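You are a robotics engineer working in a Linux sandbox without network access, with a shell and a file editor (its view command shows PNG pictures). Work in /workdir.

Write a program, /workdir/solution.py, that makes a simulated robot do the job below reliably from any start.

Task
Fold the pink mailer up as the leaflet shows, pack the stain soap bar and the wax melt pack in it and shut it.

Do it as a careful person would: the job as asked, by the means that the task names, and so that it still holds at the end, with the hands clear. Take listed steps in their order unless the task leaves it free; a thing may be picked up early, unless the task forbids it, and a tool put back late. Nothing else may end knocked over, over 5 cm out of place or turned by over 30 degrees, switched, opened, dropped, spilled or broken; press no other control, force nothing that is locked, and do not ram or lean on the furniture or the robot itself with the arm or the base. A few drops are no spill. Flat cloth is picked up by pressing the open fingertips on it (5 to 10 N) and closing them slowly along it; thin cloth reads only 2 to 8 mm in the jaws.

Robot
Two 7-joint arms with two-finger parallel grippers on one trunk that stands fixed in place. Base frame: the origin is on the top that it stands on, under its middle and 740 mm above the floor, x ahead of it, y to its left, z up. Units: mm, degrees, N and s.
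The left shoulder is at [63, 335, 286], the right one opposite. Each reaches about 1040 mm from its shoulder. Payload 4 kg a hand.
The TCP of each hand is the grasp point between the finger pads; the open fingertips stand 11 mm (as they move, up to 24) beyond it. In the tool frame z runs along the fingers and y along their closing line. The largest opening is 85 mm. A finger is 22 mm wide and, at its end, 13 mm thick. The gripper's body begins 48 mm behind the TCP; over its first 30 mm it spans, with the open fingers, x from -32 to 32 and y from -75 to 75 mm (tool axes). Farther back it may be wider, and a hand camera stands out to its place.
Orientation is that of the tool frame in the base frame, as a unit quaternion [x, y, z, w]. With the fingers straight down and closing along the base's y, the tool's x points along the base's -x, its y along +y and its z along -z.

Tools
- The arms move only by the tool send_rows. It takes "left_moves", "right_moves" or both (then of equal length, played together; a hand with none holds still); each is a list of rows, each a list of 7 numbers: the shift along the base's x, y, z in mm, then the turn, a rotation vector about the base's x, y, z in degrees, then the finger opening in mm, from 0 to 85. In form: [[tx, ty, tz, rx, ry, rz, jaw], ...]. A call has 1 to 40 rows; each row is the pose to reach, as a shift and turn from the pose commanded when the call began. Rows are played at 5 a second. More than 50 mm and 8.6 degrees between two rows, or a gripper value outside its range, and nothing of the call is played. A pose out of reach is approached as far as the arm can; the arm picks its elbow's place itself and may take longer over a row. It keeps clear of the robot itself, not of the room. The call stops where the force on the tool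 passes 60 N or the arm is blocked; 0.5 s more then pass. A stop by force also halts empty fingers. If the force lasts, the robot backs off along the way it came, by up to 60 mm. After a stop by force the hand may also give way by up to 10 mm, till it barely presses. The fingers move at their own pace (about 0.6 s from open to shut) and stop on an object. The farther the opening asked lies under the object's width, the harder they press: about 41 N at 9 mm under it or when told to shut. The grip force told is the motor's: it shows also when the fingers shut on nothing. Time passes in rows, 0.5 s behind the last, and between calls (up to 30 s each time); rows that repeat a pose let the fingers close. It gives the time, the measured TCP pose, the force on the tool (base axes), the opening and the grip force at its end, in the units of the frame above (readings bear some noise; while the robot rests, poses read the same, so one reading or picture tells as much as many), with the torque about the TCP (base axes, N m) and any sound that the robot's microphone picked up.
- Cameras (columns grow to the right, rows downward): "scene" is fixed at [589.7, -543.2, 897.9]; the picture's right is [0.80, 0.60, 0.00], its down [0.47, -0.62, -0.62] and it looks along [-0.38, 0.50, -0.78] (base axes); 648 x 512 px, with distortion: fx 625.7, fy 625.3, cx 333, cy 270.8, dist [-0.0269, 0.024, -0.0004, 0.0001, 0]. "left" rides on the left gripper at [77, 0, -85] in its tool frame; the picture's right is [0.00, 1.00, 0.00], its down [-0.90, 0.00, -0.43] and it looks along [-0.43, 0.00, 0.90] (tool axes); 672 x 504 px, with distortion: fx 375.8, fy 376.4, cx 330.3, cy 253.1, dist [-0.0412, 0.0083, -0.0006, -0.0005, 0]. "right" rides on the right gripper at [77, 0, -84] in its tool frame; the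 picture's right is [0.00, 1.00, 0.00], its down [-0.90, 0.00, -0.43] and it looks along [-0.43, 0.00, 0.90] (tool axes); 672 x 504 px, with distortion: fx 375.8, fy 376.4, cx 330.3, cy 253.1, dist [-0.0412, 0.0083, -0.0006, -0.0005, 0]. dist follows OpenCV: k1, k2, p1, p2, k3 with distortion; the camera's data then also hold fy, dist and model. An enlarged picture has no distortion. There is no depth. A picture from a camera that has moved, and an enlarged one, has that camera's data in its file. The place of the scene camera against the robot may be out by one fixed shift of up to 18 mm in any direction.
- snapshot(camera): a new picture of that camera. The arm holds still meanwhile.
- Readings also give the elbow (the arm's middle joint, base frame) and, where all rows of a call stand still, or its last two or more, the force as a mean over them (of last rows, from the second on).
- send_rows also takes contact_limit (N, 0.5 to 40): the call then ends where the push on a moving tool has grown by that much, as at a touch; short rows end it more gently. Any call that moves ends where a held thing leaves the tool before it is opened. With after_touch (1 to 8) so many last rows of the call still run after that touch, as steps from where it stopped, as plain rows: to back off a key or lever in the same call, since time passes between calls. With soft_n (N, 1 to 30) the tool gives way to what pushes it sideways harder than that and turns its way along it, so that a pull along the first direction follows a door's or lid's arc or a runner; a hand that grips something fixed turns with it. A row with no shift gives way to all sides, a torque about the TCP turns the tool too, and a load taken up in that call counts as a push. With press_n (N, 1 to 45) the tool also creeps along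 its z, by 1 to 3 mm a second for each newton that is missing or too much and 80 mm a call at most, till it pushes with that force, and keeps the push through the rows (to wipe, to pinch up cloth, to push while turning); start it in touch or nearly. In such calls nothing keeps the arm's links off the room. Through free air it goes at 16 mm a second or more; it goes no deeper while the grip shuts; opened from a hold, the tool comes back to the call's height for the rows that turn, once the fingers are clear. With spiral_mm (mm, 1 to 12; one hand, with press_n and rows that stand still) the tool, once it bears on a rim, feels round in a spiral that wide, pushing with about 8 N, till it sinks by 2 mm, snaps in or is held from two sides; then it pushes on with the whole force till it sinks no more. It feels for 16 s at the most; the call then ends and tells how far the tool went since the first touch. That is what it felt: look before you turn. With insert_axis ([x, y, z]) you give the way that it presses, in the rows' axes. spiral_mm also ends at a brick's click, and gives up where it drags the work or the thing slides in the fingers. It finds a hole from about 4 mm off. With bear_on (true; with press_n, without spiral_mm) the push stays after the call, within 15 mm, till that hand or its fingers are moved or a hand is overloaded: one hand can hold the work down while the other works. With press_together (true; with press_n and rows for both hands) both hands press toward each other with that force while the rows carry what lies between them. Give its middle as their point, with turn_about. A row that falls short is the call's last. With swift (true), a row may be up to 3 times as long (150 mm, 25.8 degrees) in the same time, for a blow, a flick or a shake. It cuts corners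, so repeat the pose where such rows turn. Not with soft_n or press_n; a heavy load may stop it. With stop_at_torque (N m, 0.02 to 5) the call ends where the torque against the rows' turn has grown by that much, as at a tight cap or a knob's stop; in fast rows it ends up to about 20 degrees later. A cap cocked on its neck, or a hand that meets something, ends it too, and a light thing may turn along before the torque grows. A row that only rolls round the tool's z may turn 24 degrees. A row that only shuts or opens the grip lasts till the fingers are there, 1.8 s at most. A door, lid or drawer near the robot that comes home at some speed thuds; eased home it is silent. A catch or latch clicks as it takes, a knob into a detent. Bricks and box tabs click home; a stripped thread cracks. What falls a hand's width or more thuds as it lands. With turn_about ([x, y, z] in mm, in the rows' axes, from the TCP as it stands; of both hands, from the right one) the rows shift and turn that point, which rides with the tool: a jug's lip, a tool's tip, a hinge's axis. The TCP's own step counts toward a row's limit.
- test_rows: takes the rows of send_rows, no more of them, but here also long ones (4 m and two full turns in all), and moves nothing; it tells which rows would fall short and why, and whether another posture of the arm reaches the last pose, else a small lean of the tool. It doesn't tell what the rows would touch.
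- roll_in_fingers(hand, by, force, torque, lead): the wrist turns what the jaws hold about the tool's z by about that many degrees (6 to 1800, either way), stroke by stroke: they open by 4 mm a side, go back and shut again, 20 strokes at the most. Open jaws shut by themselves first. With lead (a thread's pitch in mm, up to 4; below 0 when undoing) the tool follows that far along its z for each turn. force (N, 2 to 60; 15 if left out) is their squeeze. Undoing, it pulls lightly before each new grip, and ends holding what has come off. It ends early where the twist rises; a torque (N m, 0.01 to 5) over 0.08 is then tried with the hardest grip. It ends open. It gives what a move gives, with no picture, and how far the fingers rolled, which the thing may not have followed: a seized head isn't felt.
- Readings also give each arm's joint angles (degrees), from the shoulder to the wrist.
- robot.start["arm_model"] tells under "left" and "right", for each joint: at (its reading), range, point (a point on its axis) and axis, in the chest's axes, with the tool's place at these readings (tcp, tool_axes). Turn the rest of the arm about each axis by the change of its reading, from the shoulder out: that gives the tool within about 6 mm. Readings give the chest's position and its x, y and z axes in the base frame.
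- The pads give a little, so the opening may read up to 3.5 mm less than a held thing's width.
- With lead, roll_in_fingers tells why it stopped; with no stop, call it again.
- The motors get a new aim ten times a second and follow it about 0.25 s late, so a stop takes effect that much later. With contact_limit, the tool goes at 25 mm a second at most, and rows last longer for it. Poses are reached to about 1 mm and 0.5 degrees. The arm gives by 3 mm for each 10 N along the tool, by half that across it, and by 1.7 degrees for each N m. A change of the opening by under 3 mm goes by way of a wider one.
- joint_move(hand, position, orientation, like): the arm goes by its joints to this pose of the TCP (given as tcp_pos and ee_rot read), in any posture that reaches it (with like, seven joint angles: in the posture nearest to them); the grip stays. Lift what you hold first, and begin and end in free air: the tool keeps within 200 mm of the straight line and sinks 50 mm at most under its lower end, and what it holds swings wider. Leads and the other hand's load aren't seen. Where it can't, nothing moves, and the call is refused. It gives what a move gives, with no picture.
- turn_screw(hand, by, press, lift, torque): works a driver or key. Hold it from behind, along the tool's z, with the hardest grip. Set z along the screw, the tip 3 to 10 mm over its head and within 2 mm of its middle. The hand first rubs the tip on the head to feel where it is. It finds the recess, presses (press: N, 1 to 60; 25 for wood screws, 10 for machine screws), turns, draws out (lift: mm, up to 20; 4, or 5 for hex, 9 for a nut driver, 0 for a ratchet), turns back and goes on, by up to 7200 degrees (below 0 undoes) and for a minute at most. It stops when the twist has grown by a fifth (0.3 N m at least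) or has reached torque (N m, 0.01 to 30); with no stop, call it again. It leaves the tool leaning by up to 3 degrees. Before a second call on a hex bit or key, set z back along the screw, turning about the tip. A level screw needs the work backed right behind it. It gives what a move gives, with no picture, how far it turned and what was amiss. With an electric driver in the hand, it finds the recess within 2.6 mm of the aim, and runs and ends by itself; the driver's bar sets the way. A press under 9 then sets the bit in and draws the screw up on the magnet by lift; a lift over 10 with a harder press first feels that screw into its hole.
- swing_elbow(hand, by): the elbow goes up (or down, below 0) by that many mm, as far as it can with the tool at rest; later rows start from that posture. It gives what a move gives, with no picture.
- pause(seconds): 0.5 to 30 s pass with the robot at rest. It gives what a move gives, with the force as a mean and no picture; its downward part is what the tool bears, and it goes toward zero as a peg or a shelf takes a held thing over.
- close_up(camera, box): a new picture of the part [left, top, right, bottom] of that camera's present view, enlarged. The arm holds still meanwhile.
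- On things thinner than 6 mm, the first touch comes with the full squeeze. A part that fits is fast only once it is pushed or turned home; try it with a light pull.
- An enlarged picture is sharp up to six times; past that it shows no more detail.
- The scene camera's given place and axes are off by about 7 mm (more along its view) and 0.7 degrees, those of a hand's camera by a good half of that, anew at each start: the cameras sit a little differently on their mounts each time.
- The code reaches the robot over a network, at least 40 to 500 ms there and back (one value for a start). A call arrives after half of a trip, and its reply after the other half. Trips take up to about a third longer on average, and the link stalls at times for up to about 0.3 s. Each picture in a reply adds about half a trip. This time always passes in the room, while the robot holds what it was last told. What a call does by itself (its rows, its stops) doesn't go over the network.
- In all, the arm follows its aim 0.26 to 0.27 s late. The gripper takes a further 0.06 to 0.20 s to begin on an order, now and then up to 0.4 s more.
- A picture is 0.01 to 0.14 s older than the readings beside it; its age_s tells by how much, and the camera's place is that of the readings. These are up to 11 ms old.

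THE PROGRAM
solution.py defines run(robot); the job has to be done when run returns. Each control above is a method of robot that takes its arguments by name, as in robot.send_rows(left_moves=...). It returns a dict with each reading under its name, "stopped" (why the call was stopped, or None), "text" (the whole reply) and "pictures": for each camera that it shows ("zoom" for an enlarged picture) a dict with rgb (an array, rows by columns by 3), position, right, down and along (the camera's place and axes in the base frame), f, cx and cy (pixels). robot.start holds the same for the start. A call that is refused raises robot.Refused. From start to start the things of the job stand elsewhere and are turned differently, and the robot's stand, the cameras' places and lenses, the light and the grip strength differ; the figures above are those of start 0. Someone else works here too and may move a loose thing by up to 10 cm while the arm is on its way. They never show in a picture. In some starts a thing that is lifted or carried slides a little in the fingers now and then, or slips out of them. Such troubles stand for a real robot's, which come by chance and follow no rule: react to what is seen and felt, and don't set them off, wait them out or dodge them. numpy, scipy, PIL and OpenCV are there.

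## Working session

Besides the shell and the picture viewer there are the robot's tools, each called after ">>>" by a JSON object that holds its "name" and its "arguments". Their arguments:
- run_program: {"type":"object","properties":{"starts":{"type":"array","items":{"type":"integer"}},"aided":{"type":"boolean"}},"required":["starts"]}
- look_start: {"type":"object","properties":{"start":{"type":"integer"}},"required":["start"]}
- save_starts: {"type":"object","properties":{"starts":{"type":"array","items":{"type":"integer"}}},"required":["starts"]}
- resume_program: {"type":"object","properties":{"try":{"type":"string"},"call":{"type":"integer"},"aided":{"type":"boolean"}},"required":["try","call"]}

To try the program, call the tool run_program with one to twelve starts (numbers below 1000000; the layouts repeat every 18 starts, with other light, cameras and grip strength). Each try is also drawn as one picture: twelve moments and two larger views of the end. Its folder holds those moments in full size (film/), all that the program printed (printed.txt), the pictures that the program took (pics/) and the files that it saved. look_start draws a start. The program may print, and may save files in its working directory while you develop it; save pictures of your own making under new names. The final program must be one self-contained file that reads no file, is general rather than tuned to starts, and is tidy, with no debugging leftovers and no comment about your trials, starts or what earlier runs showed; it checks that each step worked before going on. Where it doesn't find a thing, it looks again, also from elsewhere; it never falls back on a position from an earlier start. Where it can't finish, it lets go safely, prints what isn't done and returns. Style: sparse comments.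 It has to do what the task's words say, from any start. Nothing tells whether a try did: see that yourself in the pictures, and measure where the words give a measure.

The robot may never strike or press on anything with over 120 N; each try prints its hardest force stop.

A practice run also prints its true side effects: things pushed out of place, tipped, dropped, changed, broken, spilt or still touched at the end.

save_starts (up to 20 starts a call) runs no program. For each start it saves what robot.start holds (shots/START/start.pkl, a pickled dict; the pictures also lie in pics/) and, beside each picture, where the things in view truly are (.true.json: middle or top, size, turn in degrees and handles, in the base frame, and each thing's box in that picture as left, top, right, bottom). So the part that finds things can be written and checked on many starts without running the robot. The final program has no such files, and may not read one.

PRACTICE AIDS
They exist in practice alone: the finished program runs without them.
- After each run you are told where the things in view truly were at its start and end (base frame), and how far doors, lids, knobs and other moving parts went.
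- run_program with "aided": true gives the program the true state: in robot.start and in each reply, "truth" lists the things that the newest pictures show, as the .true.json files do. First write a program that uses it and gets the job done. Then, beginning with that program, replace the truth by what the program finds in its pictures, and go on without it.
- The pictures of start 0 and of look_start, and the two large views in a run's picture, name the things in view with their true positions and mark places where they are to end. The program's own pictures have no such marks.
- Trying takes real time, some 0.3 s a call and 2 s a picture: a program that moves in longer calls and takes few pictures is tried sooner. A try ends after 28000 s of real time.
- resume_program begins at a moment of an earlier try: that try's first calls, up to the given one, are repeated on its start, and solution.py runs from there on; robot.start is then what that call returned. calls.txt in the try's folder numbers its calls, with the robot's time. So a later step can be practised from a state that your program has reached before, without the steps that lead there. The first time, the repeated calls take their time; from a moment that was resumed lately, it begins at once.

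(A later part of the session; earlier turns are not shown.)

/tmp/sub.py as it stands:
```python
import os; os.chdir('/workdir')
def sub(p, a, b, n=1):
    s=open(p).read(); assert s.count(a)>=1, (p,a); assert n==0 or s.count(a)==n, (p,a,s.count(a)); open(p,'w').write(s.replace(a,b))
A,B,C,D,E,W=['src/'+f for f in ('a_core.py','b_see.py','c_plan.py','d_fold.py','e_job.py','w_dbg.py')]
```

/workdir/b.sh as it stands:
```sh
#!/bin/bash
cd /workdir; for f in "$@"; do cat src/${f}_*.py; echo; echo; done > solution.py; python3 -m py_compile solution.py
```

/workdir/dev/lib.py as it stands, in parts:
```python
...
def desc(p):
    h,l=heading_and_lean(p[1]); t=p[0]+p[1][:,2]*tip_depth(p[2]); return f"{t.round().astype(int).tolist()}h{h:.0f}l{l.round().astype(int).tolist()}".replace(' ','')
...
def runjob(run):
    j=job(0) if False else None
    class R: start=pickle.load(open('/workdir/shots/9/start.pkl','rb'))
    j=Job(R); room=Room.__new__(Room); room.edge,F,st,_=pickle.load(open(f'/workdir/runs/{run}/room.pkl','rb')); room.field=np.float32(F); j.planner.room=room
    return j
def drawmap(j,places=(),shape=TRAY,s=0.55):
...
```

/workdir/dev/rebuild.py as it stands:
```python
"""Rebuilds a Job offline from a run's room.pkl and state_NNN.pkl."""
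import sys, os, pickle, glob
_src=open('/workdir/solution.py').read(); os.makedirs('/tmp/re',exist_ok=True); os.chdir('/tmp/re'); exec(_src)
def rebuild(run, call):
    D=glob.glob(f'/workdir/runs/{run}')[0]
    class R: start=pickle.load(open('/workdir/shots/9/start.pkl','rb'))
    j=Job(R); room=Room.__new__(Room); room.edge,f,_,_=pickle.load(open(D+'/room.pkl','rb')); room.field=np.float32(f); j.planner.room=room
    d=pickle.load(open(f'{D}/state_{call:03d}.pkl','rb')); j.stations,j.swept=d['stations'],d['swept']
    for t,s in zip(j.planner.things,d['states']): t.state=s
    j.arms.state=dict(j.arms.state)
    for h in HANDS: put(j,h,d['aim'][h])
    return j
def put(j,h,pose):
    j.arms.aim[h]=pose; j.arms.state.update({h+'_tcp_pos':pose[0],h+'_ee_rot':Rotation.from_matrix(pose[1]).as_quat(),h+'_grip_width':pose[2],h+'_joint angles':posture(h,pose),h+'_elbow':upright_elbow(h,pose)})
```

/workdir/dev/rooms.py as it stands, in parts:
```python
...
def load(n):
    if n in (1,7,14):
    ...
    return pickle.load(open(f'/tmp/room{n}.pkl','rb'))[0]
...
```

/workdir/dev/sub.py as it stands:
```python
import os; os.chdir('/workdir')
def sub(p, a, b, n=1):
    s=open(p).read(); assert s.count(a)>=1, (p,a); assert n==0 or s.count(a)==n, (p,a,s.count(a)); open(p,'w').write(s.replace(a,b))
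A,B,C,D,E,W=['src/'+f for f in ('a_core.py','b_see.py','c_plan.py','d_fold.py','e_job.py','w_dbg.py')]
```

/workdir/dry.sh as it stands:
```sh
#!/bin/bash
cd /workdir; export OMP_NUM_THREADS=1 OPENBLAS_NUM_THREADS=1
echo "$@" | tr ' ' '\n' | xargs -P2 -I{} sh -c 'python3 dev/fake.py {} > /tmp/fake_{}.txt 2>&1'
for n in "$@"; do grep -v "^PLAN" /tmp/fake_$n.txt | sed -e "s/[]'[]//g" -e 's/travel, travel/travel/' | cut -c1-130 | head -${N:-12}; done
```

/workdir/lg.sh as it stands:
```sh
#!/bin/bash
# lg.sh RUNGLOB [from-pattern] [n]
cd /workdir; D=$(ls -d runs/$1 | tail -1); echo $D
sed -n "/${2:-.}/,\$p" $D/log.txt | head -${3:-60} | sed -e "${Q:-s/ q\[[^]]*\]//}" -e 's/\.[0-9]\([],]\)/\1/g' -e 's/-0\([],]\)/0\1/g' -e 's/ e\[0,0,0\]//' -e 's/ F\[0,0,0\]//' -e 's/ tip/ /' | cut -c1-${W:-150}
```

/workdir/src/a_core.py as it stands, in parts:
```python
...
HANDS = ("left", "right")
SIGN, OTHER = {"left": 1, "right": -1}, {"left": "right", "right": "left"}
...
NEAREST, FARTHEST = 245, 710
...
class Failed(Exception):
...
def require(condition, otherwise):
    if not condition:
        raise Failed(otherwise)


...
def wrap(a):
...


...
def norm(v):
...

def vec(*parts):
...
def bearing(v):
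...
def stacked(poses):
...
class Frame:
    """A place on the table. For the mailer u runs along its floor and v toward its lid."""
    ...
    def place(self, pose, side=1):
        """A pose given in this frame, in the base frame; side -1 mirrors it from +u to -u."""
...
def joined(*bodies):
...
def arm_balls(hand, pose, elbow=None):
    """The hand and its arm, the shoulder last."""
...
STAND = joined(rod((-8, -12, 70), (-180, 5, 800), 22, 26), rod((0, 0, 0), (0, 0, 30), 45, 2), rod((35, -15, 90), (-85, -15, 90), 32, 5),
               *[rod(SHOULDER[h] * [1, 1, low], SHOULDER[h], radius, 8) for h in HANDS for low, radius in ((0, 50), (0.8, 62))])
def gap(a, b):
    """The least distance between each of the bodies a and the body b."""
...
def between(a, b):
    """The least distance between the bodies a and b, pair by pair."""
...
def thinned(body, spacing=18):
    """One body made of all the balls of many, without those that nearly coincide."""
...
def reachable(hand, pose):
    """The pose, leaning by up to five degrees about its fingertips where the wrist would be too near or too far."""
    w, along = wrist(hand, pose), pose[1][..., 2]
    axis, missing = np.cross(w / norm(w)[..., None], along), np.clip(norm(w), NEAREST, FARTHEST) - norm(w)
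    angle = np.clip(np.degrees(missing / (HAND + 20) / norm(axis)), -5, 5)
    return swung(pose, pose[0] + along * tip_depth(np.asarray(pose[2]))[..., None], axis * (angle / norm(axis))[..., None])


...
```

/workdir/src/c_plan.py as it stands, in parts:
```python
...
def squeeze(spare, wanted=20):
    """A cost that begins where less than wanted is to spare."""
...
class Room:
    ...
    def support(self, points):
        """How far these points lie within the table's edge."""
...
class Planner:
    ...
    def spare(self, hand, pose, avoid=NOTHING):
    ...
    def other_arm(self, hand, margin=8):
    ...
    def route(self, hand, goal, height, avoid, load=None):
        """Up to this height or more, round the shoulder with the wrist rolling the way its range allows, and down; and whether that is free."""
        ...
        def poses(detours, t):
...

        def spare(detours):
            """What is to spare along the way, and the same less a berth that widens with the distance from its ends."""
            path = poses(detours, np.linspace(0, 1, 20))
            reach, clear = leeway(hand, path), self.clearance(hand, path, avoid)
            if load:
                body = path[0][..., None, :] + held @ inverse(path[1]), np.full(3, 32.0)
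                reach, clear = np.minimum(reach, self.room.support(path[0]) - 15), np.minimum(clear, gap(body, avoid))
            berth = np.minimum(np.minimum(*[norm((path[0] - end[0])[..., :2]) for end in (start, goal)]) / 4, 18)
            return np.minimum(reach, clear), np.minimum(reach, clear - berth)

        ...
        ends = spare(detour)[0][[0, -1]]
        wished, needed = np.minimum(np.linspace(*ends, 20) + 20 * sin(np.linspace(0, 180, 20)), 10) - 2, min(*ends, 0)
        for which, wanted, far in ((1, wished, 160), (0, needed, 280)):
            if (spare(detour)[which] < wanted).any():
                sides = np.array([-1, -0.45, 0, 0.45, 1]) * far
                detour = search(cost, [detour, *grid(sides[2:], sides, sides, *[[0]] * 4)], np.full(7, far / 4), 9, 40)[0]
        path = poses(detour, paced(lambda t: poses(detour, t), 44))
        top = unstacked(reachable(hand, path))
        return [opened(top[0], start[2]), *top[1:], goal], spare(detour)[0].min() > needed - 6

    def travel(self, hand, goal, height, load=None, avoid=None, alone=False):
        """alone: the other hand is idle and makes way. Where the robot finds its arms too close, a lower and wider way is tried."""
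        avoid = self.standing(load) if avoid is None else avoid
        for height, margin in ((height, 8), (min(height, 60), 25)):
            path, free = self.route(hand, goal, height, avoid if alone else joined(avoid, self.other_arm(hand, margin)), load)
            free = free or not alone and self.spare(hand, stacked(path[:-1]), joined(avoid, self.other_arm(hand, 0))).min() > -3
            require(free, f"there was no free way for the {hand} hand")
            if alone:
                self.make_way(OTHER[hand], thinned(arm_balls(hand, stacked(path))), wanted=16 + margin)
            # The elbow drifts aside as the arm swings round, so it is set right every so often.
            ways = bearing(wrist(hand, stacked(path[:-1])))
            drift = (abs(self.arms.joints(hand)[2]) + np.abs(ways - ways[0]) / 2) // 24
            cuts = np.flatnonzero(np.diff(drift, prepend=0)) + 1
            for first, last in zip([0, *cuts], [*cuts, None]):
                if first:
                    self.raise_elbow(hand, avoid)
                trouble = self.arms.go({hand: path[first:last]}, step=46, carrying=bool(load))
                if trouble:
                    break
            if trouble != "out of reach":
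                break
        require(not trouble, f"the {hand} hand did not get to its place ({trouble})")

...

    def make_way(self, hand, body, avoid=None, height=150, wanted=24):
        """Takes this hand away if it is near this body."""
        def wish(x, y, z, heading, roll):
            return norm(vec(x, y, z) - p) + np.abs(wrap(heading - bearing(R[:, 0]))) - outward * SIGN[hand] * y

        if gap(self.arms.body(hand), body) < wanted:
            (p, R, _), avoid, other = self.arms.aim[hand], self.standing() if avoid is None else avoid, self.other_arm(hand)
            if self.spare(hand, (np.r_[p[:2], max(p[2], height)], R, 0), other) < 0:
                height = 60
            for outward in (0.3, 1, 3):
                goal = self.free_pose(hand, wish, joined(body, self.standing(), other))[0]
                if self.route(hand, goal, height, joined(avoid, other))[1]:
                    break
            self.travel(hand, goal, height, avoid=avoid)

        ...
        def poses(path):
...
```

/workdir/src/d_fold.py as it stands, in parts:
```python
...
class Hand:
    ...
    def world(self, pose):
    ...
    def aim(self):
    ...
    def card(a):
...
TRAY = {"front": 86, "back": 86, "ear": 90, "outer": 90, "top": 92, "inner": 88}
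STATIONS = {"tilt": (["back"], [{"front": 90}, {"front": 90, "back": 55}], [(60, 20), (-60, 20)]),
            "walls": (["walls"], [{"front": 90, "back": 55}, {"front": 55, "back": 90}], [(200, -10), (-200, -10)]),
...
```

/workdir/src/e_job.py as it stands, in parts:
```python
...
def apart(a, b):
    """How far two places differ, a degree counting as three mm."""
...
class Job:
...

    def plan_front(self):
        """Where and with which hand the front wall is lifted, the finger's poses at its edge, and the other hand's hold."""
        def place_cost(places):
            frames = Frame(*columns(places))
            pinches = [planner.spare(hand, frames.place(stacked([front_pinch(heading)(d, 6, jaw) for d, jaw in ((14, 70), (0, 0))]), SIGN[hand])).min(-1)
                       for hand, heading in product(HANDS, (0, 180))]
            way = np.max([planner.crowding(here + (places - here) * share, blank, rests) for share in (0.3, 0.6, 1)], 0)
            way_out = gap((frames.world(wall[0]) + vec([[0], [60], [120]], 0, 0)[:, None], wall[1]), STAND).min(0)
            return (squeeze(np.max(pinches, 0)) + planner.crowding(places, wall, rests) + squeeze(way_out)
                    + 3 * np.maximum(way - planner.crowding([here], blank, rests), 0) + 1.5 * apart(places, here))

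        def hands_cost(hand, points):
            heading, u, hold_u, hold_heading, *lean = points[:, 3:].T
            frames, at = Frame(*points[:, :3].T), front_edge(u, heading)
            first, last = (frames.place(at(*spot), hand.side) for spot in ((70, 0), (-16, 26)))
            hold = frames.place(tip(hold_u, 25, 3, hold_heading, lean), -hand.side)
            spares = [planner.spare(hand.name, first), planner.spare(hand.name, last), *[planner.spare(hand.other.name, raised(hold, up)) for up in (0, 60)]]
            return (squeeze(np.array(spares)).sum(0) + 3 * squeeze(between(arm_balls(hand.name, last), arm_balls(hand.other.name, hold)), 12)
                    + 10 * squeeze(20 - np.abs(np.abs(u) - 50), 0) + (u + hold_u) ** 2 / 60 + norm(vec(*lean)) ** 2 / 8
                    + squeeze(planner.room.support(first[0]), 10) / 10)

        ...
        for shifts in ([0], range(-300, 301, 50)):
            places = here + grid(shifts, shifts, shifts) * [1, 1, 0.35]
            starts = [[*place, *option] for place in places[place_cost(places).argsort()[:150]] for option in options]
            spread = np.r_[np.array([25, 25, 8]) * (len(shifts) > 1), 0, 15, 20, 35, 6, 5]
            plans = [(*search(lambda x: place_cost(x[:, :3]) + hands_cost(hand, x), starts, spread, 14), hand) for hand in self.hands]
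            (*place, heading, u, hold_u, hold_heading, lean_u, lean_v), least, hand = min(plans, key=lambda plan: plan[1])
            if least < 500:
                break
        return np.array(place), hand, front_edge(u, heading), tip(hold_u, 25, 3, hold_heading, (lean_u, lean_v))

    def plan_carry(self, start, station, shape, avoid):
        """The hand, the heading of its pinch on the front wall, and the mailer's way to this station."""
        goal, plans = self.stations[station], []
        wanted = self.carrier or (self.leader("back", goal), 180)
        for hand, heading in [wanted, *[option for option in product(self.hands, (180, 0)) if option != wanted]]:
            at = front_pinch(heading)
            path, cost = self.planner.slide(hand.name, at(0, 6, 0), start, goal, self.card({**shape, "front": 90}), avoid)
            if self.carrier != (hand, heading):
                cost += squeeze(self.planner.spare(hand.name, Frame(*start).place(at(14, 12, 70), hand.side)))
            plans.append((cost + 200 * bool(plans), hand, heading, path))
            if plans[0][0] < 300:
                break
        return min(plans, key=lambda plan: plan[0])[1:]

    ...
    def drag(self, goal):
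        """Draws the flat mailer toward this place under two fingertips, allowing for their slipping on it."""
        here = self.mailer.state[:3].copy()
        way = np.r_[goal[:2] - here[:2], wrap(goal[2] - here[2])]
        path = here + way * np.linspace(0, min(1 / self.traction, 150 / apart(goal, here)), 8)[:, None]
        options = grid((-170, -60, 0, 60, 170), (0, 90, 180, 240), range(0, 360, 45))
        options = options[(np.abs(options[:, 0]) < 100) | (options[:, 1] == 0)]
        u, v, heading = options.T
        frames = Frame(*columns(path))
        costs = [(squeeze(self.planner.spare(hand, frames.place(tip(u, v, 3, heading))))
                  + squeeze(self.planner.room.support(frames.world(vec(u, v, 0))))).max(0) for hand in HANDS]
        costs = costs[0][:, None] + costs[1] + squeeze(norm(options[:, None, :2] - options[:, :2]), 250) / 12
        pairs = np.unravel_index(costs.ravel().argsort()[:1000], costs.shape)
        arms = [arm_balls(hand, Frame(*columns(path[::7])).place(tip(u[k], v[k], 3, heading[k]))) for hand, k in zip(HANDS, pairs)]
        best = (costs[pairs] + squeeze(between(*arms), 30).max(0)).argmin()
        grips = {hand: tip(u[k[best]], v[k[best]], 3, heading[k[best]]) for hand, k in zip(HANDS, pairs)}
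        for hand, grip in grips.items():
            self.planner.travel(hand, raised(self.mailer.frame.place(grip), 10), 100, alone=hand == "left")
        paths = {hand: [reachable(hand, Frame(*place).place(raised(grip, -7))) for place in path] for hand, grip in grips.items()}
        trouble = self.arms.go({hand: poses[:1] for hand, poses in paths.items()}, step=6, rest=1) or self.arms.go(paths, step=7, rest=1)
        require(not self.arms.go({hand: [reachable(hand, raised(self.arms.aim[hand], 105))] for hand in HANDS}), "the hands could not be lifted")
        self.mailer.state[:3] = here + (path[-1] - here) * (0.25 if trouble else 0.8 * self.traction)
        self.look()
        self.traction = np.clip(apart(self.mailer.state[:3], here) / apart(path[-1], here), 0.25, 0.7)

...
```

View /workdir/runs/085_start12/film/10_316s.png

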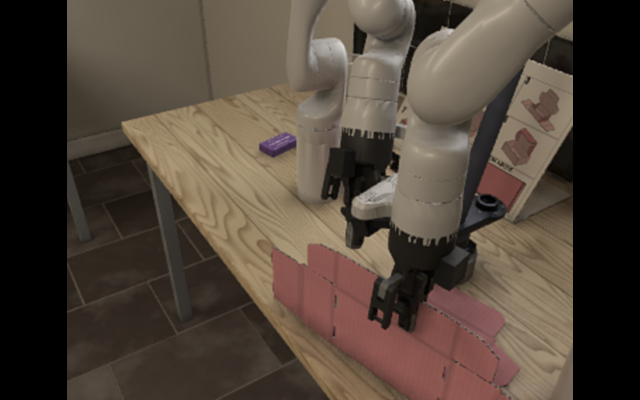

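```bash
cd /workdir; ./b.sh a b c d e w; cat dev/rooms.py | head -30; cat > /tmp/t.py <<'E'
exec(open('/workdir/dev/lib.py').read())
j=runjob('085_start12')
for pl in ((308,141,104),(361,114,101),(374,109,99),(307,171,108),(309,179,110)):
    print(pl,[round(float(gap((Frame(*pl).world(j.card({"front":90,"back":b})[0])[j.card({"front":90,"back":b})[0][:,2]>20],np.array(0.)),STAND))) for b in (6,10,15,20,30,40,55)])
E
python3 /tmp/t.py; Q="s/XX//" W=170 ./lg.sh 085_start7 "raise_front" 70
```

```text
exec(open('/workdir/dev/rebuild.py').read())
def load(n):
    if n in (1,7,14):
        f={1:'081_start1',7:'081_start7',14:'077_start14'}[n]; room=Room.__new__(Room); room.edge,F,st,_=pickle.load(open(f'/workdir/runs/{f}/room.pkl','rb')); room.field=np.float32(F); return room
    return pickle.load(open(f'/tmp/room{n}.pkl','rb'))[0]
def job(n):
    class R: start=pickle.load(open(f'/workdir/shots/{n}/start.pkl','rb'))
    j=Job(R); j.planner.room=load(n); return j
def fk(h,q):
    s=SIGN[h]; R=rotz(-s*q[0])@turn([0,q[1],0]); e=SHOULDER[h]+UPPER_ARM*R[:,2]; R=R@rotz(s*q[2])@turn([0,q[3],0]); w=e+FOREARM*R[:,2]; R=R@rotz(s*q[4])@turn([0,q[5],0])@rotz(s*q[6]+180)
    return (w+HAND*R[:,2],R,0.),e
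(308, 141, 104) [0, 3, 6, 0, 21, 58, 65]
(361, 114, 101) [40, 43, 37, 37, 58, 92, 118]
(374, 109, 99) [50, 51, 47, 48, 68, 100, 1000]
(307, 171, 108) [13, 14, 17, 14, 35, 41, 46]
(309, 179, 110) [18, 21, 22, 20, 39, 40, 44]
runs/085_start7
###### raise_front [] 94
   route l True spare 68 37 47 rows 21 top 354 cpu 0.2
#95 t232 l [-115,305,176] w0.0 q[-10,10,-24,119,4,53,67] 
   elbow l t234 [10, 8, -2, 119, 0, 53, 72] 
#97 t237 l [0,240,11] e[0,-1,-1] w0.0 q[30,31,-9,136,18,15,82] 
   route r True spare 34 33 36 rows 16 top 203 cpu 0.5
#98 t239 r [131,529,192] e[1,0,2] w75.2 q[10,38,-46,91,52,47,124] 
   elbow r t242 [36, 30, -4, 92, 16, 35, 150] 
#100 t244 r [154,201,178] e[0,-2,-1] w0.0 q[64,19,-6,105,12,60,111] 
#101 t247 r [1,1,14] e[1,0,1] w0.0 q[87,44,-7,95,8,40,79] 
#102 t249 l [1,240,3] e[1,0,6] F[0,-2,19] w0.0 q[32,32,-8,136,19,12,81] 
#102 t249 r [0,1,3] e[0,0,6] F[4,1,13] w0.0 q[87,46,-7,96,8,39,79] 
#103 t256 l [81,231,3] e[-4,2,6] F[-11,1,21] w0.0 q[53,39,-16,116,23,28,89] 
#103 t256 r [1,5,3] e[-1,1,6] F[2,3,15] w0.0 q[94,42,4,104,-4,34,52] 
#104 t258 l [85,228,101] e[-1,-1,0] w0.0 q[46,28,-25,111,16,44,95] 
#104 t258 r [3,4,101] w0.0 q[94,32,5,100,-3,49,52] 
  == #107 pink [46,134,250] q0.98 s0.4 err[0,0] -0.2 tilt0 
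#108 t268 l [85,228,101] e[-1,-1,0] w0.0 q[46,28,-25,111,16,44,95] 
   elbow l t270 [64, 26, 1, 112, 0, 43, 112] 
#110 t272 l [-60,239,13] e[0,-1,0] w0.0 q[46,31,3,130,-5,19,117] 
#111 t276 r [0,0,11] e[1,0,-1] w0.0 q[84,43,-11,102,13,37,101] 
#112 t277 l [-60,240,3] e[0,0,6] F[-2,-2,16] w0.0 q[46,33,3,130,-5,16,117] 
#112 t277 r [-1,-1,2] e[0,0,6] F[4,0,14] w0.0 q[84,44,-11,102,14,35,101] 
#113 t286 l [53,244,3] e[-3,2,6] F[-10,0,17] w0.0 q[69,40,-3,110,4,30,125] 
#113 t286 r [-4,0,2] e[0,-1,6] F[1,1,12] w0.0 q[93,42,1,106,-1,33,69] 
#114 t288 l [57,241,102] e[0,0,1] w0.0 q[68,29,-4,106,3,46,126] 
#114 t288 r [-5,0,100] e[-1,0,-1] w0.0 q[93,31,2,101,-1,48,69] 
  == #117 pink [40,117,233] q0.97 s0.5 err[0,0] -0.2 tilt0 
#118 t302 l [-60,239,12] e[-1,0,0] w0.0 q[71,36,21,121,-27,28,53] 
   route r True spare 7 7 22 rows 21 top 125 cpu 0.4
#119 t308 r [0,-1,12] F[0,0,-1] w0.0 q[111,42,27,106,-29,38,-58] 
#120 t310 l [-59,239,3] e[0,-1,6] F[0,-4,16] w0.0 q[70,37,20,121,-28,26,53] 
#120 t310 r [0,-1,2] e[0,-1,6] F[4,2,16] w0.0 q[109,43,25,107,-29,37,-59] 
#121 t315 l [48,244,3] e[-4,3,6] F[-8,2,12] w0.0 q[84,41,15,109,-18,32,59] 
#121 t315 r [-5,-3,3] e[0,-2,6] F[1,0,14] w0.0 q[108,43,24,107,-29,36,-92] 
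#122 t317 l [52,240,102] e[0,-1,1] F[1,0,0] w0.0 q[88,30,20,105,-14,47,54] 
#122 t317 r [-4,0,100] w0.0 q[112,33,30,103,-21,50,-98] 
  == #125 pink [40,114,227] q0.98 s0.4 err[0,0] -0.1 tilt0 
   route r False spare -28 -73 39 rows 41 top 257 cpu 0.7
   route r True spare -18 -77 69 rows 51 top 175 cpu 0.8
   route r True spare -18 -77 69 rows 51 top 175 cpu 0.8
#126 t331 r [-4,0,100] w0.0 q[112,33,30,103,-21,50,-98] 
#127 t332 r [-42,38,100] e[101,-224,-4] w0.0 q[116,38,48,102,-34,55,-84] 
    ['right hand out of reach, approached as far as the arm can: row 2 (row 2: the arm would meet the other arm; short by 32.0 mm and 3.0 degrees)']
   route r True spare -67 -91 69 rows 47 top 175 cpu 0.7
#128 t334 r [-42,38,100] w0.0 q[116,38,48,102,-34,55,-84] 
#129 t335 r [-42,38,100] e[93,-370,-4] F[1,1,0] w0.0 q[116,38,48,102,-34,55,-84] 
    ['right hand out of reach, approached as far as the arm can: row 1 (row 1: the arm would meet the other arm; short by 45.0 mm and 4.0 degrees)']
LETGO 129 the right hand did not get to its place (out of reach) ['raise_front', 'drag', 'travel', 'make_way', 'travel', 'require']
#130 t337 l [52,240,102] F[0,0,-1] w0.0 q[88,30,20,105,-14,47,54] 
#131 t338 l [52,239,142] e[0,-1,0] w0.0 q[88,26,20,102,-11,54,52] 
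#132 t340 r [-42,38,100] w0.0 q[116,38,48,102,-34,55,-84] 
#133 t341 r [-42,37,128] e[0,0,-12] w0.0 q[118,36,52,101,-33,60,-85] 
    ['right hand out of reach, approached as far as the arm can: row 3 (row 3: the arm would meet the other arm; short by 11.0 mm and 0.0 degrees)']
  == #136 pink [41,114,227] q0.97 s0.3 err[0,0] -0.2 tilt0 F=1/0
###### raise_front [] 136
#137 t347 l [-7,248,181] e[0,0,1] F[0,1,0] w0.0 q[82,21,22,102,-9,59,58] 
   elbow l t349 [65, 21, -2, 101, 0, 58, 49] 
#139 t350 l [-36,250,199] w0.0 q[61,18,-1,101,0,61,53] 
#140 t352 r [-41,37,127] w0.0 q[118,36,52,101,-33,60,-85] 
   elbow r t355 [86, 29, 1, 99, -1, 52, -114] 
#142 t357 r [18,27,63] w0.0 q[85,34,2,108,-17,44,-131] 
CRASH ~~~~~~~~~^^^^^^^^^^^^^^^^^^^^^^^^^^^^^^^^^^^^^^^^^^^
  File "scipy/spatial/_ckdtree.pyx", line 794, in scipy.spatial._ckdtree.cKDTree.query
ValueError: 'x' must be finite, check for nan or inf values
 ['run', 'steps', 'fold', 'fold', 'logged', 'raise_front', 'travel', 'travel', 'routed', 'route', 'search', 'descend', 'cost', 'spare', 'clearance', 'gap', 'scipy']
```

```bash
cd /workdir; cat > /tmp/e.py <<'E'
exec(open('/workdir/dev/sub.py').read())
sub(D,'''"tilt": (["back"], [{"front": 90}, {"front": 90, "back": 55}], [(60, 20), (-60, 20)]),''','''"tilt": (["back"], [{"front": 90, "back": a} for a in (0, 10, 20, 35, 55)], [(60, 20), (-60, 20)]),''')
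sub(A,'''    axis, missing = np.cross(w / norm(w)[..., None], along), np.clip(norm(w), NEAREST, FARTHEST) - norm(w)
''','''    axis, missing = np.cross(w / norm(w)[..., None], along) + 1e-9, np.clip(norm(w), NEAREST, FARTHEST) - norm(w)
''')
E
python3 /tmp/e.py; ./b.sh a b c d e w; grep -m3 "PLAN\|== .*pink" runs/085_start7/log.txt; cat > /tmp/t.py <<'E'
exec(open('/workdir/dev/lib.py').read())
j=runjob('085_start7')
_,_,st,_=pickle.load(open('/workdir/runs/085_start7/room.pkl','rb'))
for t,s in zip((j.mailer,*j.goods),st): t.state=s
print([s[:3].round() for s in st])
pl,hand,at,hold=j.plan_front(); print(pl.round(),hand.name,desc(at(0,0)),desc(hold))
im=drawmap(j,[st[0][:3],pl],{})
cv2.imwrite('/workdir/pics/m.png',im[...,::-1])
E
python3 /tmp/t.py
```

```text
  == #79 pink [46,167,267] q0.98 s0.3 err[-0.3,1.0] 0.2 tilt0 
PLAN cpu 44 98 {'tilt': ([323.0, -222.0, 56.0], 1), 'walls': ([318.0, -230.0, 93.0], 0), 'ears': ([309.0, -251.0, 93.0], 0), 'sides': ([309.0, -252.0, 101.0], 0), 'shut': ([273.0, -205.0, 102.0], 1051)}
  == #107 pink [46,134,250] q0.98 s0.4 err[-0.9,0.3] -0.2 tilt0 
[array([ 46., 167., 267.]), array([ 144., -220.,  202.]), array([238., 474., 350.])]
[ 48. 118. 219.] right [-35,-70,0]h-90l[0,0] [-3,25,3]h78l[-10,11]
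```

View /workdir/pics/m.png

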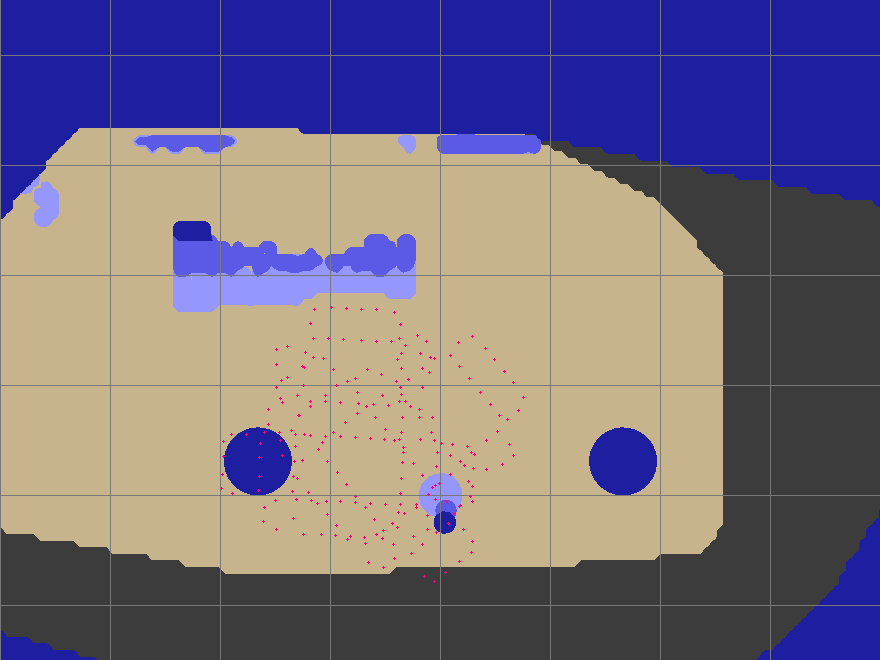

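```bash
cd /workdir; ls runs | grep -E "^0(7[7-9]|8)" | tr '\n' ' '; echo; cat > /tmp/t.py <<'E'
import sys,re
exec(open('/workdir/dev/lib.py').read())
src=open('/workdir/src/e_job.py').read()
f=src[src.index("    def plan_front"):src.index("    def plan_carry")]
import textwrap
def variant(*subs):
    s=f.replace("return np.array(place), hand,","return least, np.array(place), hand,")
    for a,b in subs:
        assert a in s,a
        s=s.replace(a,b)
    d={}; exec(textwrap.dedent(s),globals(),d); return d['plan_front']
V={'now':variant(),'gap30':variant(("hold)), 12)","hold)), 35)")),'gap30,0.8':variant(("hold)), 12)","hold)), 35)"),("1.5 * apart","0.8 * apart"))}
for run in sys.argv[1:]:
    j=runjob(run); st=pickle.load(open(f'/workdir/runs/{run}/room.pkl','rb'))[2]
    for t,s in zip((j.mailer,*j.goods),st): t.state=s
    print(run,st[0][:3].round())
    for k,v in V.items():
        c,pl,hand,at,hold=v(j); F=Frame(*pl)
        g=between(arm_balls(hand.name,F.place(at(-16,26),hand.side)),arm_balls(hand.other.name,F.place(hold,-hand.side)))
        print('   ',k,round(c),pl.round(),hand.name,desc(at(0,0)),desc(hold),'gap',round(g),'drag',round(apart(pl,st[0][:3])))
E
export OMP_NUM_THREADS=1; (python3 /tmp/t.py 085_start7 085_start1 084_start17 > /tmp/a.txt &  python3 /tmp/t.py 085_start6 084_start11 085_start12 085_start0 085_start3 > /tmp/b.txt; wait); cat /tmp/a.txt /tmp/b.txt
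```

```text
077_start14 077_start15 077_start2 077_start8 080_start8 081_start1 081_start15 081_start7 081_start8 082_start15 082_start3 082_start4 082_start8 083_start3 084_start0 084_start1 084_start11 084_start12 084_start17 084_start3 085_start0 085_start1 085_start10 085_start12 085_start3 085_start5 085_start6 085_start7 085_start9 
085_start7 [ 46. 167. 267.]
    now 345 [ 48. 118. 219.] right [-35,-70,0]h-90l[0,0] [-3,25,3]h78l[-10,11] gap 12 drag 194
    gap30 424 [ 53. 124. 217.] right [-41,-70,0]h-90l[0,0] [-35,25,3]h84l[-10,13] gap 34 drag 195
    gap30,0.8 287 [ 55. 128. 216.] right [-37,-70,0]h-90l[0,0] [-39,25,3]h85l[-11,13] gap 35 drag 194
085_start1 [184. -58. 222.]
    now 54 [184. -58. 222.] right [51,-70,0]h-90l[0,0] [-89,25,3]h78l[-10,11] gap 12 drag 0
    gap30 398 [206.  -9. 182.] left [-70,-70,0]h-90l[0,0] [-5,25,3]h86l[-17,8] gap 35 drag 172
    gap30,0.8 285 [193. -13. 175.] left [-65,-70,0]h-90l[0,0] [-10,25,3]h85l[-16,8] gap 34 drag 186
084_start17 [  56. -163.  271.]
    now 327 [  74. -131.  320.] left [-37,-70,0]h-90l[0,0] [0,25,3]h79l[-10,12] gap 12 drag 183
    gap30 408 [  70. -128.  320.] left [-34,-70,0]h-90l[0,0] [-39,25,3]h85l[-13,12] gap 34 drag 185
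    gap30,0.8 284 [  79. -132.  319.] left [-34,-70,0]h-90l[0,0] [-48,25,3]h82l[-8,12] gap 34 drag 181
085_start6 [ 259. -431.  313.]
    now 219 [ 319. -453.  323.] right [-30,-70,0]h-90l[0,0] [6,25,3]h87l[-17,14] gap 13 drag 93
    gap30 259 [ 317. -459.  320.] right [-36,-70,0]h-90l[0,0] [-23,25,3]h88l[-11,19] gap 35 drag 85
    gap30,0.8 220 [ 306. -450.  334.] right [-30,-70,0]h-90l[0,0] [-36,25,3]h87l[-11,17] gap 35 drag 113
084_start11 [506. 191.  56.]
    now 52 [506. 191.  56.] left [35,-70,0]h-90l[0,0] [3,25,3]h104l[11,10] gap 12 drag 0
    gap30 129 [506. 191.  56.] right [32,-70,0]h-90l[0,0] [41,25,3]h96l[10,14] gap 34 drag 0
    gap30,0.8 129 [506. 191.  56.] right [32,-70,0]h-90l[0,0] [41,25,3]h96l[10,14] gap 34 drag 0
085_start12 [ 193. -179.   74.]
    now 62 [ 193. -179.   74.] right [-34,-70,0]h-90l[0,0] [-1,25,3]h74l[-10,13] gap 12 drag 0
    gap30 148 [ 193. -179.   74.] left [-41,-70,0]h-90l[0,0] [-1,25,3]h-5l[-10,29] gap 34 drag 0
    gap30,0.8 148 [ 193. -179.   74.] left [-41,-70,0]h-90l[0,0] [-1,25,3]h-5l[-10,29] gap 34 drag 0
085_start0 [ 222. -108.  119.]
    now 52 [ 222. -108.  119.] right [35,-70,0]h-90l[0,0] [3,25,3]h104l[11,10] gap 12 drag 0
    gap30 121 [ 222. -108.  119.] right [31,-70,0]h-90l[0,0] [32,25,3]h94l[10,18] gap 34 drag 0
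    gap30,0.8 121 [ 222. -108.  119.] right [31,-70,0]h-90l[0,0] [32,25,3]h94l[10,18] gap 34 drag 0
085_start3 [208. 241.  71.]
    now 175 [208. 241.  71.] right [-30,-70,0]h-90l[0,0] [-31,25,3]h163l[-29,6] gap 12 drag 0
    gap30 210 [208. 241.  71.] right [-30,-70,0]h-90l[0,0] [-42,25,3]h161l[-29,11] gap 35 drag 0
    gap30,0.8 210 [208. 241.  71.] right [-30,-70,0]h-90l[0,0] [-42,25,3]h161l[-29,11] gap 35 drag 0
```

```bash
cd /workdir; cat > /tmp/e.py <<'E'
exec(open('/workdir/dev/sub.py').read())
sub(C,'''        def spare(detours):
            """What is to spare along the way, and the same less a berth that widens with the distance from its ends."""
            path = poses(detours, np.linspace(0, 1, 20))
''','''        def spare(detours, samples=20):
            """What is to spare along the way, and the same less a berth that widens with the distance from its ends."""
            path = poses(detours, np.linspace(0, 1, samples))
''')
sub(C,"spare(detour)[0].min() > needed - 6","spare(detour, 70)[0].min() > needed - 9")
sub(C,'''            path, free = self.route(hand, goal, height, avoid if alone else joined(avoid, self.other_arm(hand, margin)), load)
            free = free or not alone and self.spare(hand, stacked(path[:-1]), joined(avoid, self.other_arm(hand, 0))).min() > -3
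            require(free, f"there was no free way for the {hand} hand")
            if alone:
                self.make_way(OTHER[hand], thinned(arm_balls(hand, stacked(path))), wanted=16 + margin)
''','''            if alone:
                path = self.cleared_route(hand, goal, height, avoid, load, margin)
            else:
                path, free = self.route(hand, goal, height, joined(avoid, self.other_arm(hand, margin)), load)
                free = free or self.spare(hand, stacked(path[:-1]), joined(avoid, self.other_arm(hand, 0))).min() > -3
                require(free, f"there was no free way for the {hand} hand")
''')
sub(C,'''    def travel(self, hand, goal, height, load=None''','''    def cleared_route(self, hand, goal, height, avoid, load, margin):
        """A route that the other hand has left. If that one is hemmed in, this one first draws back to its own side."""
        for hemmed_in in (False, True):
            if hemmed_in:
                self.make_way(hand, self.other_arm(hand), wanted=np.inf, outwards=[3])
            path, free = self.route(hand, goal, height, avoid, load)
            require(free, f"there was no free way for the {hand} hand")
            with suppress(Failed):
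                self.make_way(OTHER[hand], thinned(arm_balls(hand, stacked(path))), wanted=16 + margin)
                return path
        raise Failed("the arms were in each other's way")

    def travel(self, hand, goal, height, load=None''')
sub(C,"height=150, wanted=24):","height=150, wanted=24, outwards=(0.3, 1, 3)):")
sub(C,"for outward in (0.3, 1, 3):","for outward in outwards:")
sub(E,'''                  + squeeze(self.planner.room.support(frames.world(vec(u, v, 0))))).max(0) for hand in HANDS]
''','''                  + squeeze(self.planner.room.support(frames.world(vec(u, v, 0))))).max(0)
                 + np.abs(wrap(here[2] + heading - bearing(self.arms.aim[hand][1][:, 0]))) / 10 for hand in HANDS]
''')
E
python3 /tmp/e.py; ./b.sh a b c d e w; grep PLAN runs/085_start6/log.txt; Q="s/XX//" W=175 ./lg.sh 085_start6 "first_side" 52
```

```text
PLAN cpu 43 106 {'tilt': ([488.0, -433.0, 100.0], 69), 'walls': ([341.0, -329.0, 150.0], 0), 'ears': ([327.0, -356.0, 125.0], 1), 'sides': ([346.0, -306.0, 147.0], 1), 'shut': ([292.0, -269.0, 89.0], 2365)}
runs/085_start6
###### first_side ['left'] 275
#276 t655 r [-167,-2,86] e[6,3,-20] w0.3 q[-18,33,12,103,-6,55,66] 
   route r True spare 47 37 44 rows 14 top 119 cpu 0.2
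#277 t659 r [-37,-72,16] w70.9 q[-12,34,-9,127,15,20,114] F=63
#278 t662 r [-37,-59,11] e[-1,0,1] F[0,0,3] w3.1 q[-13,33,-9,129,16,19,115] F=90
  == #281 pink [314,-369,484] q0.80 s0.5 err[1,0] -0.0 tilt0 F=88/90
#282 t667 r [-37,-59,11] e[-1,0,0] F[0,0,2] w3.1 q[0,35,-12,124,19,23,120] B=66
  == #285 pink [346,-306,507] q0.97 s0.5 err[2,0] 0.1 tilt0 
#286 t671 l [164,-43,120] e[0,-1,0] w0.1 q[97,42,52,95,-50,59,-61] 
   elbow l t674 [66, 34, 1, 93, -13, 44, -90] 
#288 t676 l [185,1,16] e[0,1,0] w0.1 q[85,45,12,96,-14,30,-123] 
#289 t678 l [185,1,3] e[0,1,9] F[4,-5,18] w0.1 q[84,46,12,96,-14,29,-122] 
#290 t680 l [185,1,3] e[0,1,9] F[8,-8,32] w0.1 q[85,46,12,96,-14,29,-122] 
#291 t682 l [185,1,3] e[-6,5,0] F[2,-1,36] w0.1 q[85,46,12,98,-15,26,-122] 
#292 t684 r [-37,-59,23] e[-1,0,0] w85.3 q[0,35,-12,124,19,23,120] F=75
#293 t687 r [-39,-58,112] e[-3,1,-1] w85.3 q[-7,24,-20,118,13,40,126] 
  == #296 pink [347,-307,507] q0.96 s0.5 err[1,0] 0.3 tilt0 F=76/75
#297 t692 r [-136,-45,113] e[-1,0,0] w0.1 q[-2,33,-3,96,5,60,84] 
#298 t694 r [-191,-26,120] e[-2,0,0] w0.1 q[0,40,7,82,1,70,63] 
  == #301 pink [348,-308,507] q0.94 s0.4 err[0,0] 0.1 tilt0 
#302 t699 r [-47,-1,13] e[-1,1,-2] w0.1 q[3,39,4,113,-3,42,60] 
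#303 t701 r [-46,0,4] e[-1,1,9] F[3,4,27] w0.1 q[2,40,4,114,-3,41,60] 
#304 t702 r [-46,-1,4] e[-1,1,9] F[4,3,33] w0.1 q[2,40,3,114,-3,41,60] 
#305 t704 r [-46,-1,4] e[-7,-2,0] F[-5,2,34] w0.1 q[2,39,4,115,-3,39,60] 
#306 t706 l [185,1,24] e[5,-6,-23] w0.1 q[85,44,13,96,-14,32,-122] 
#307 t709 l [190,-24,121] w0.1 q[82,31,13,98,-15,39,-118] 
  == #310 pink [345,-308,507] q0.90 s0.6 err[2,1] -0.3 tilt0 
#311 t715 l [251,0,14] e[1,0,0] F[0,0,1] w0.1 q[74,45,-9,96,8,38,-53] 
#312 t718 l [240,1,0] e[5,1,3] F[7,-1,9] w0.1 q[73,47,-9,94,8,38,-52] 
#313 t720 l [238,1,17] e[9,1,-2] F[12,-1,2] w0.1 q[72,46,-10,92,7,42,-51] ri=8 rt=7
#314 t722 l [219,1,48] e[6,0,3] F[10,-1,9] w0.1 q[71,44,-10,88,7,47,-50] ri=41 rt=9
#315 t723 l [246,-1,60] w0.1 q[73,40,-10,93,7,45,-52] ri=16 rt=-0
#316 t725 l [248,0,1] w0.1 q[74,46,-9,95,8,37,-53] 
#317 t729 l [177,1,26] e[1,0,0] F[2,0,2] w0.1 q[68,49,-11,83,8,47,-48] ri=88 rt=12
#318 t731 l [229,0,89] e[1,0,0] w0.1 q[71,39,-12,89,7,50,-51] ri=43 rt=1
#319 t735 l [183,1,12] w70.5 q[83,51,13,82,-13,48,-122] 
#320 t738 l [168,2,7] e[-1,0,1] F[-2,0,1] w3.2 q[82,52,13,80,-13,50,-122] ri=82 rt=8
#321 t744 l [123,1,73] F[1,-2,-1] w3.2 q[64,46,-26,87,45,46,-168] ri=5 rt=-4 ro=71 rbe=80 rfe=80 F=62
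#322 t746 l [123,3,72] e[1,1,0] F[1,0,1] w10.4 q[64,46,-26,87,45,46,-168] ri=17 rt=-1 ro=66 rbe=78 rfe=77
#323 t748 l [118,3,59] e[0,1,0] F[1,0,0] w10.4 q[67,46,-20,87,41,43,-166] ri=14
#324 t754 l [119,2,59] e[0,1,0] F[1,0,0] w3.2 q[68,46,-20,87,41,43,-166] ri=3 ro=71 rbe=80 rfe=79
#325 t757 l [162,2,6] e[1,0,0] F[2,1,2] w3.9 q[60,56,-28,78,28,54,-151] ri=20 rt=70 ro=3 rbe=69 rfe=58
#326 t760 l [162,2,7] e[3,0,0] F[4,1,4] w3.3 q[58,77,-34,36,15,94,-132] ri=26 rt=92 ro=0
#327 t762 l [164,2,6] e[1,0,-1] F[1,1,1] w3.3 q[60,56,-28,79,29,53,-152] rt=63
#328 t765 l [137,2,56] e[2,0,1] F[4,1,4] w2.7 q[59,54,-29,71,26,62,-147] ri=2 rt=36 ro=52 rfe=67
#329 t767 r [-34,1,93] e[7,3,-15] w0.1 q[2,29,4,110,-1,55,59] ri=12 rt=40 ro=37 rfe=58
  == #332 pink [360,-314,507] q0.77 s0.6 err[-1,0] -0.0 tilt2 ro=43/37 rt=38/40 ri=9/12
#333 t774 r [-107,-22,96] e[0,-1,0] w85.3 q[10,35,25,103,-21,56,-7] 
#334 t775 r [-106,-2,84] e[0,-1,0] F[0,1,0] w85.3 q[7,35,25,106,-22,54,-4] 
#335 t779 r [-108,-2,58] e[-1,-1,5] F[-1,1,10] w40.4 q[7,37,24,106,-23,51,-3] ro=35 lfe=64 lbe=67 rbe=72 rfe=70 lo=3
  == #338 pink [360,-315,507] q0.93 s0.5 err[-1,0] 0.1 tilt3 F=80 B=82
#339 t784 l [97,2,69] F[1,0,1] w3.3 q[58,58,-30,58,26,70,-141] ri=-16 rt=17 lfe=61 ro=90 lbe=63 rbe=90 rfe=90 lo=0
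```

```bash
cd /workdir; Q="s/XX//" W=175 ./lg.sh 085_start6 "^#339" 50
```

```text
runs/085_start6
#339 t784 l [97,2,69] F[1,0,1] w3.3 q[58,58,-30,58,26,70,-141] ri=-16 rt=17 lfe=61 ro=90 lbe=63 rbe=90 rfe=90 lo=0
#340 t786 l [96,2,69] F[0,-1,0] w25.2 q[58,58,-30,58,26,70,-141] ri=-2 rt=35 ro=78 rbe=88 rfe=87
#341 t789 l [103,2,100] e[-117,0,-31] w35.2 q[48,66,-65,57,56,84,-155] ri=8 rt=43 rbe=83 ro=57 rfe=83
    ['left hand out of reach, approached as far as the arm can: row 3 (row 3: the arm would meet the other arm; short by 22.0 mm and 0.0 degrees)']
LETGO 341 the left hand was stopped (out of reach) ['first_side', 'free_side', 'move', 'require']
#342 t791 l [103,2,103] w55.3 q[48,66,-65,57,56,84,-155] rbe=82 rfe=81 ro=50
#343 t792 l [103,2,103] e[0,0,-40] w55.3 q[48,66,-65,57,56,84,-155] 
    ['left hand out of reach, approached as far as the arm can: row 1 (row 1: the arm would meet the other arm; short by 14.0 mm and 0.0 degrees)']
#344 t794 r [-110,-3,63] e[-1,-1,2] F[-1,0,3] w61.2 q[6,36,24,106,-23,51,-2] lfe=59 lbe=61 rbe=73 rfe=70
#345 t796 r [-115,-2,102] F[0,0,-1] w60.9 q[7,33,25,103,-20,58,-5] 
  == #348 pink [359,-312,507] q0.94 s0.4 err[0,0] -0.1 tilt0 F=70 B=73 ro=52/49
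###### first_side ['left'] 348
   route l True spare -1 -1 25 rows 10 top 154 cpu 0.5
#349 t800 l [104,2,122] w55.3 q[49,65,-65,56,55,86,-154] rbe=69 rfe=64 ro=42
#350 t803 l [217,2,136] e[1,2,1] w55.3 q[68,32,-25,102,43,40,-176] F=69 B=73
   elbow l t805 [85, 29, 1, 102, 21, 34, -158] 
#352 t806 l [216,0,135] w55.3 q[85,29,1,102,22,34,-158] 
#353 t807 r [-115,-2,102] w60.9 q[7,33,25,103,-20,58,-5] 
   elbow r t810 [-10, 32, 1, 102, -6, 55, -19] 
#355 t811 r [-105,-20,95] w84.6 q[-7,33,1,103,-6,53,-22] 
#356 t812 r [-105,0,83] e[-1,0,0] F[0,0,-1] w84.6 q[-9,34,1,105,-6,50,-19] 
#357 t817 r [-107,-1,58] e[-2,0,4] F[-1,0,9] w39.5 q[-9,35,1,106,-6,48,-19] F=84 B=86
#358 t820 l [214,-3,59] e[0,-1,0] w55.3 q[115,42,34,120,-46,-4,-103] lo=2 ro=18
#359 t824 l [127,-4,71] e[-1,0,0] w55.3 q[98,46,32,103,-41,6,-98] ri=20 rt=61 lfe=53 rfe=58 ro=27 lbe=69 F=75 lo=-0 B=76
#360 t828 l [146,-2,18] F[0,0,1] w33.3 q[82,62,31,60,-29,66,-110] rt=57 ri=19 ro=19 F=72
#361 t832 l [160,-3,17] F[0,0,1] w3.4 q[83,60,31,63,-29,64,-109] ri=6 rt=71 ro=14 B=72
#362 t834 l [161,-4,8] e[0,0,1] F[0,0,1] w3.4 q[83,61,30,63,-30,63,-109] rt=79 ro=6
#363 t836 l [162,-3,3] e[0,0,1] F[0,0,2] w3.4 q[83,61,30,64,-30,62,-109] rt=84 ro=1
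#364 t837 l [172,-2,8] F[1,0,0] w26.1 q[82,61,30,63,-30,63,-109] ri=10 rt=57 ro=5
#365 t839 l [171,-3,86] e[0,0,1] w26.1 q[82,56,31,59,-27,72,-111] rt=48 ro=16
  == #368 pink [423,-357,506] q0.80 s0.6 err[0,-1] 0.1 tilt0 rfe=41/58 rbe=98/69 ro=84/16 rt=125/48 ri=103/10
   route l True spare 28 11 11 rows 6 top 118 cpu 0.6
#369 t843 l [171,-3,95] w26.1 q[82,55,32,58,-27,73,-111] 
   elbow l t846 [70, 53, 2, 57, -1, 70, -125] 
#371 t848 l [93,-1,80] w0.2 q[50,53,-13,69,-15,44,-103] 
#372 t850 l [93,-1,58] F[0,1,0] w0.2 q[50,55,-13,70,-15,42,-102] 
LETGO 372 the left hand missed what it was to hold down ['first_side', 'lock_side', 'bear', 'require']
#373 t851 l [93,-1,59] w0.2 q[50,55,-13,70,-15,42,-102] 
#374 t853 l [97,-17,99] e[0,0,1] w0.2 q[48,50,-13,71,-16,46,-102] 
#375 t854 r [-28,-4,55] e[0,0,-1] w59.6 q[-9,36,1,106,-6,47,-19] 
#376 t856 r [-36,-5,101] w59.6 q[-9,32,1,102,-6,55,-20] 
  == #379 pink [421,-359,507] q0.78 s0.5 err[0,0] 0.6 tilt0 F=71/72 B=72/72 ro=83/16
###### first_side ['left'] 379
#380 t861 l [216,2,136] e[1,-1,0] w55.2 q[86,35,12,92,5,36,-137] 
#381 t862 l [216,2,135] e[1,0,0] w55.2 q[86,35,12,92,5,36,-137] 
#382 t864 r [-105,-19,95] w84.9 q[-10,40,2,89,-6,61,-19] 
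#383 t865 r [-105,1,85] F[0,0,-1] w84.9 q[-12,40,2,91,-5,59,-16] 
#384 t869 r [-106,-1,57] e[0,0,3] F[0,-1,6] w40.5 q[-12,42,2,91,-5,56,-16] B=90
#385 t871 l [212,1,58] e[0,0,-1] w55.2 q[104,45,32,110,8,0,-151] ro=8
#386 t875 l [104,1,71] e[1,0,0] F[3,-1,3] w55.9 q[82,49,18,89,10,12,-141] ri=34 lbe=95 rfe=72 rt=88 ro=21 B=85
```

```bash
cd /workdir; time ./dry.sh 0 7 12 1
```

```text
==== layout 0
  park green  91. 199.   8.  103. -480.  285.
DONE 266 512 cpu 82
==== layout 7
  park green  143. -221. -158.  544. -280.   -3.
  carry tilt right 0 508, 1939, 1911, 439
DONE 327 663 cpu 160
==== layout 12
  park green 110. 158. 162. 135. 468. 241.
DONE 267 515 cpu 90
==== layout 1
  park purple   11.  214. -128.  349. -418.  219.
DONE 303 600 cpu 121
real	4m49.781s
user	7m16.697s
sys	0m17.305s
```

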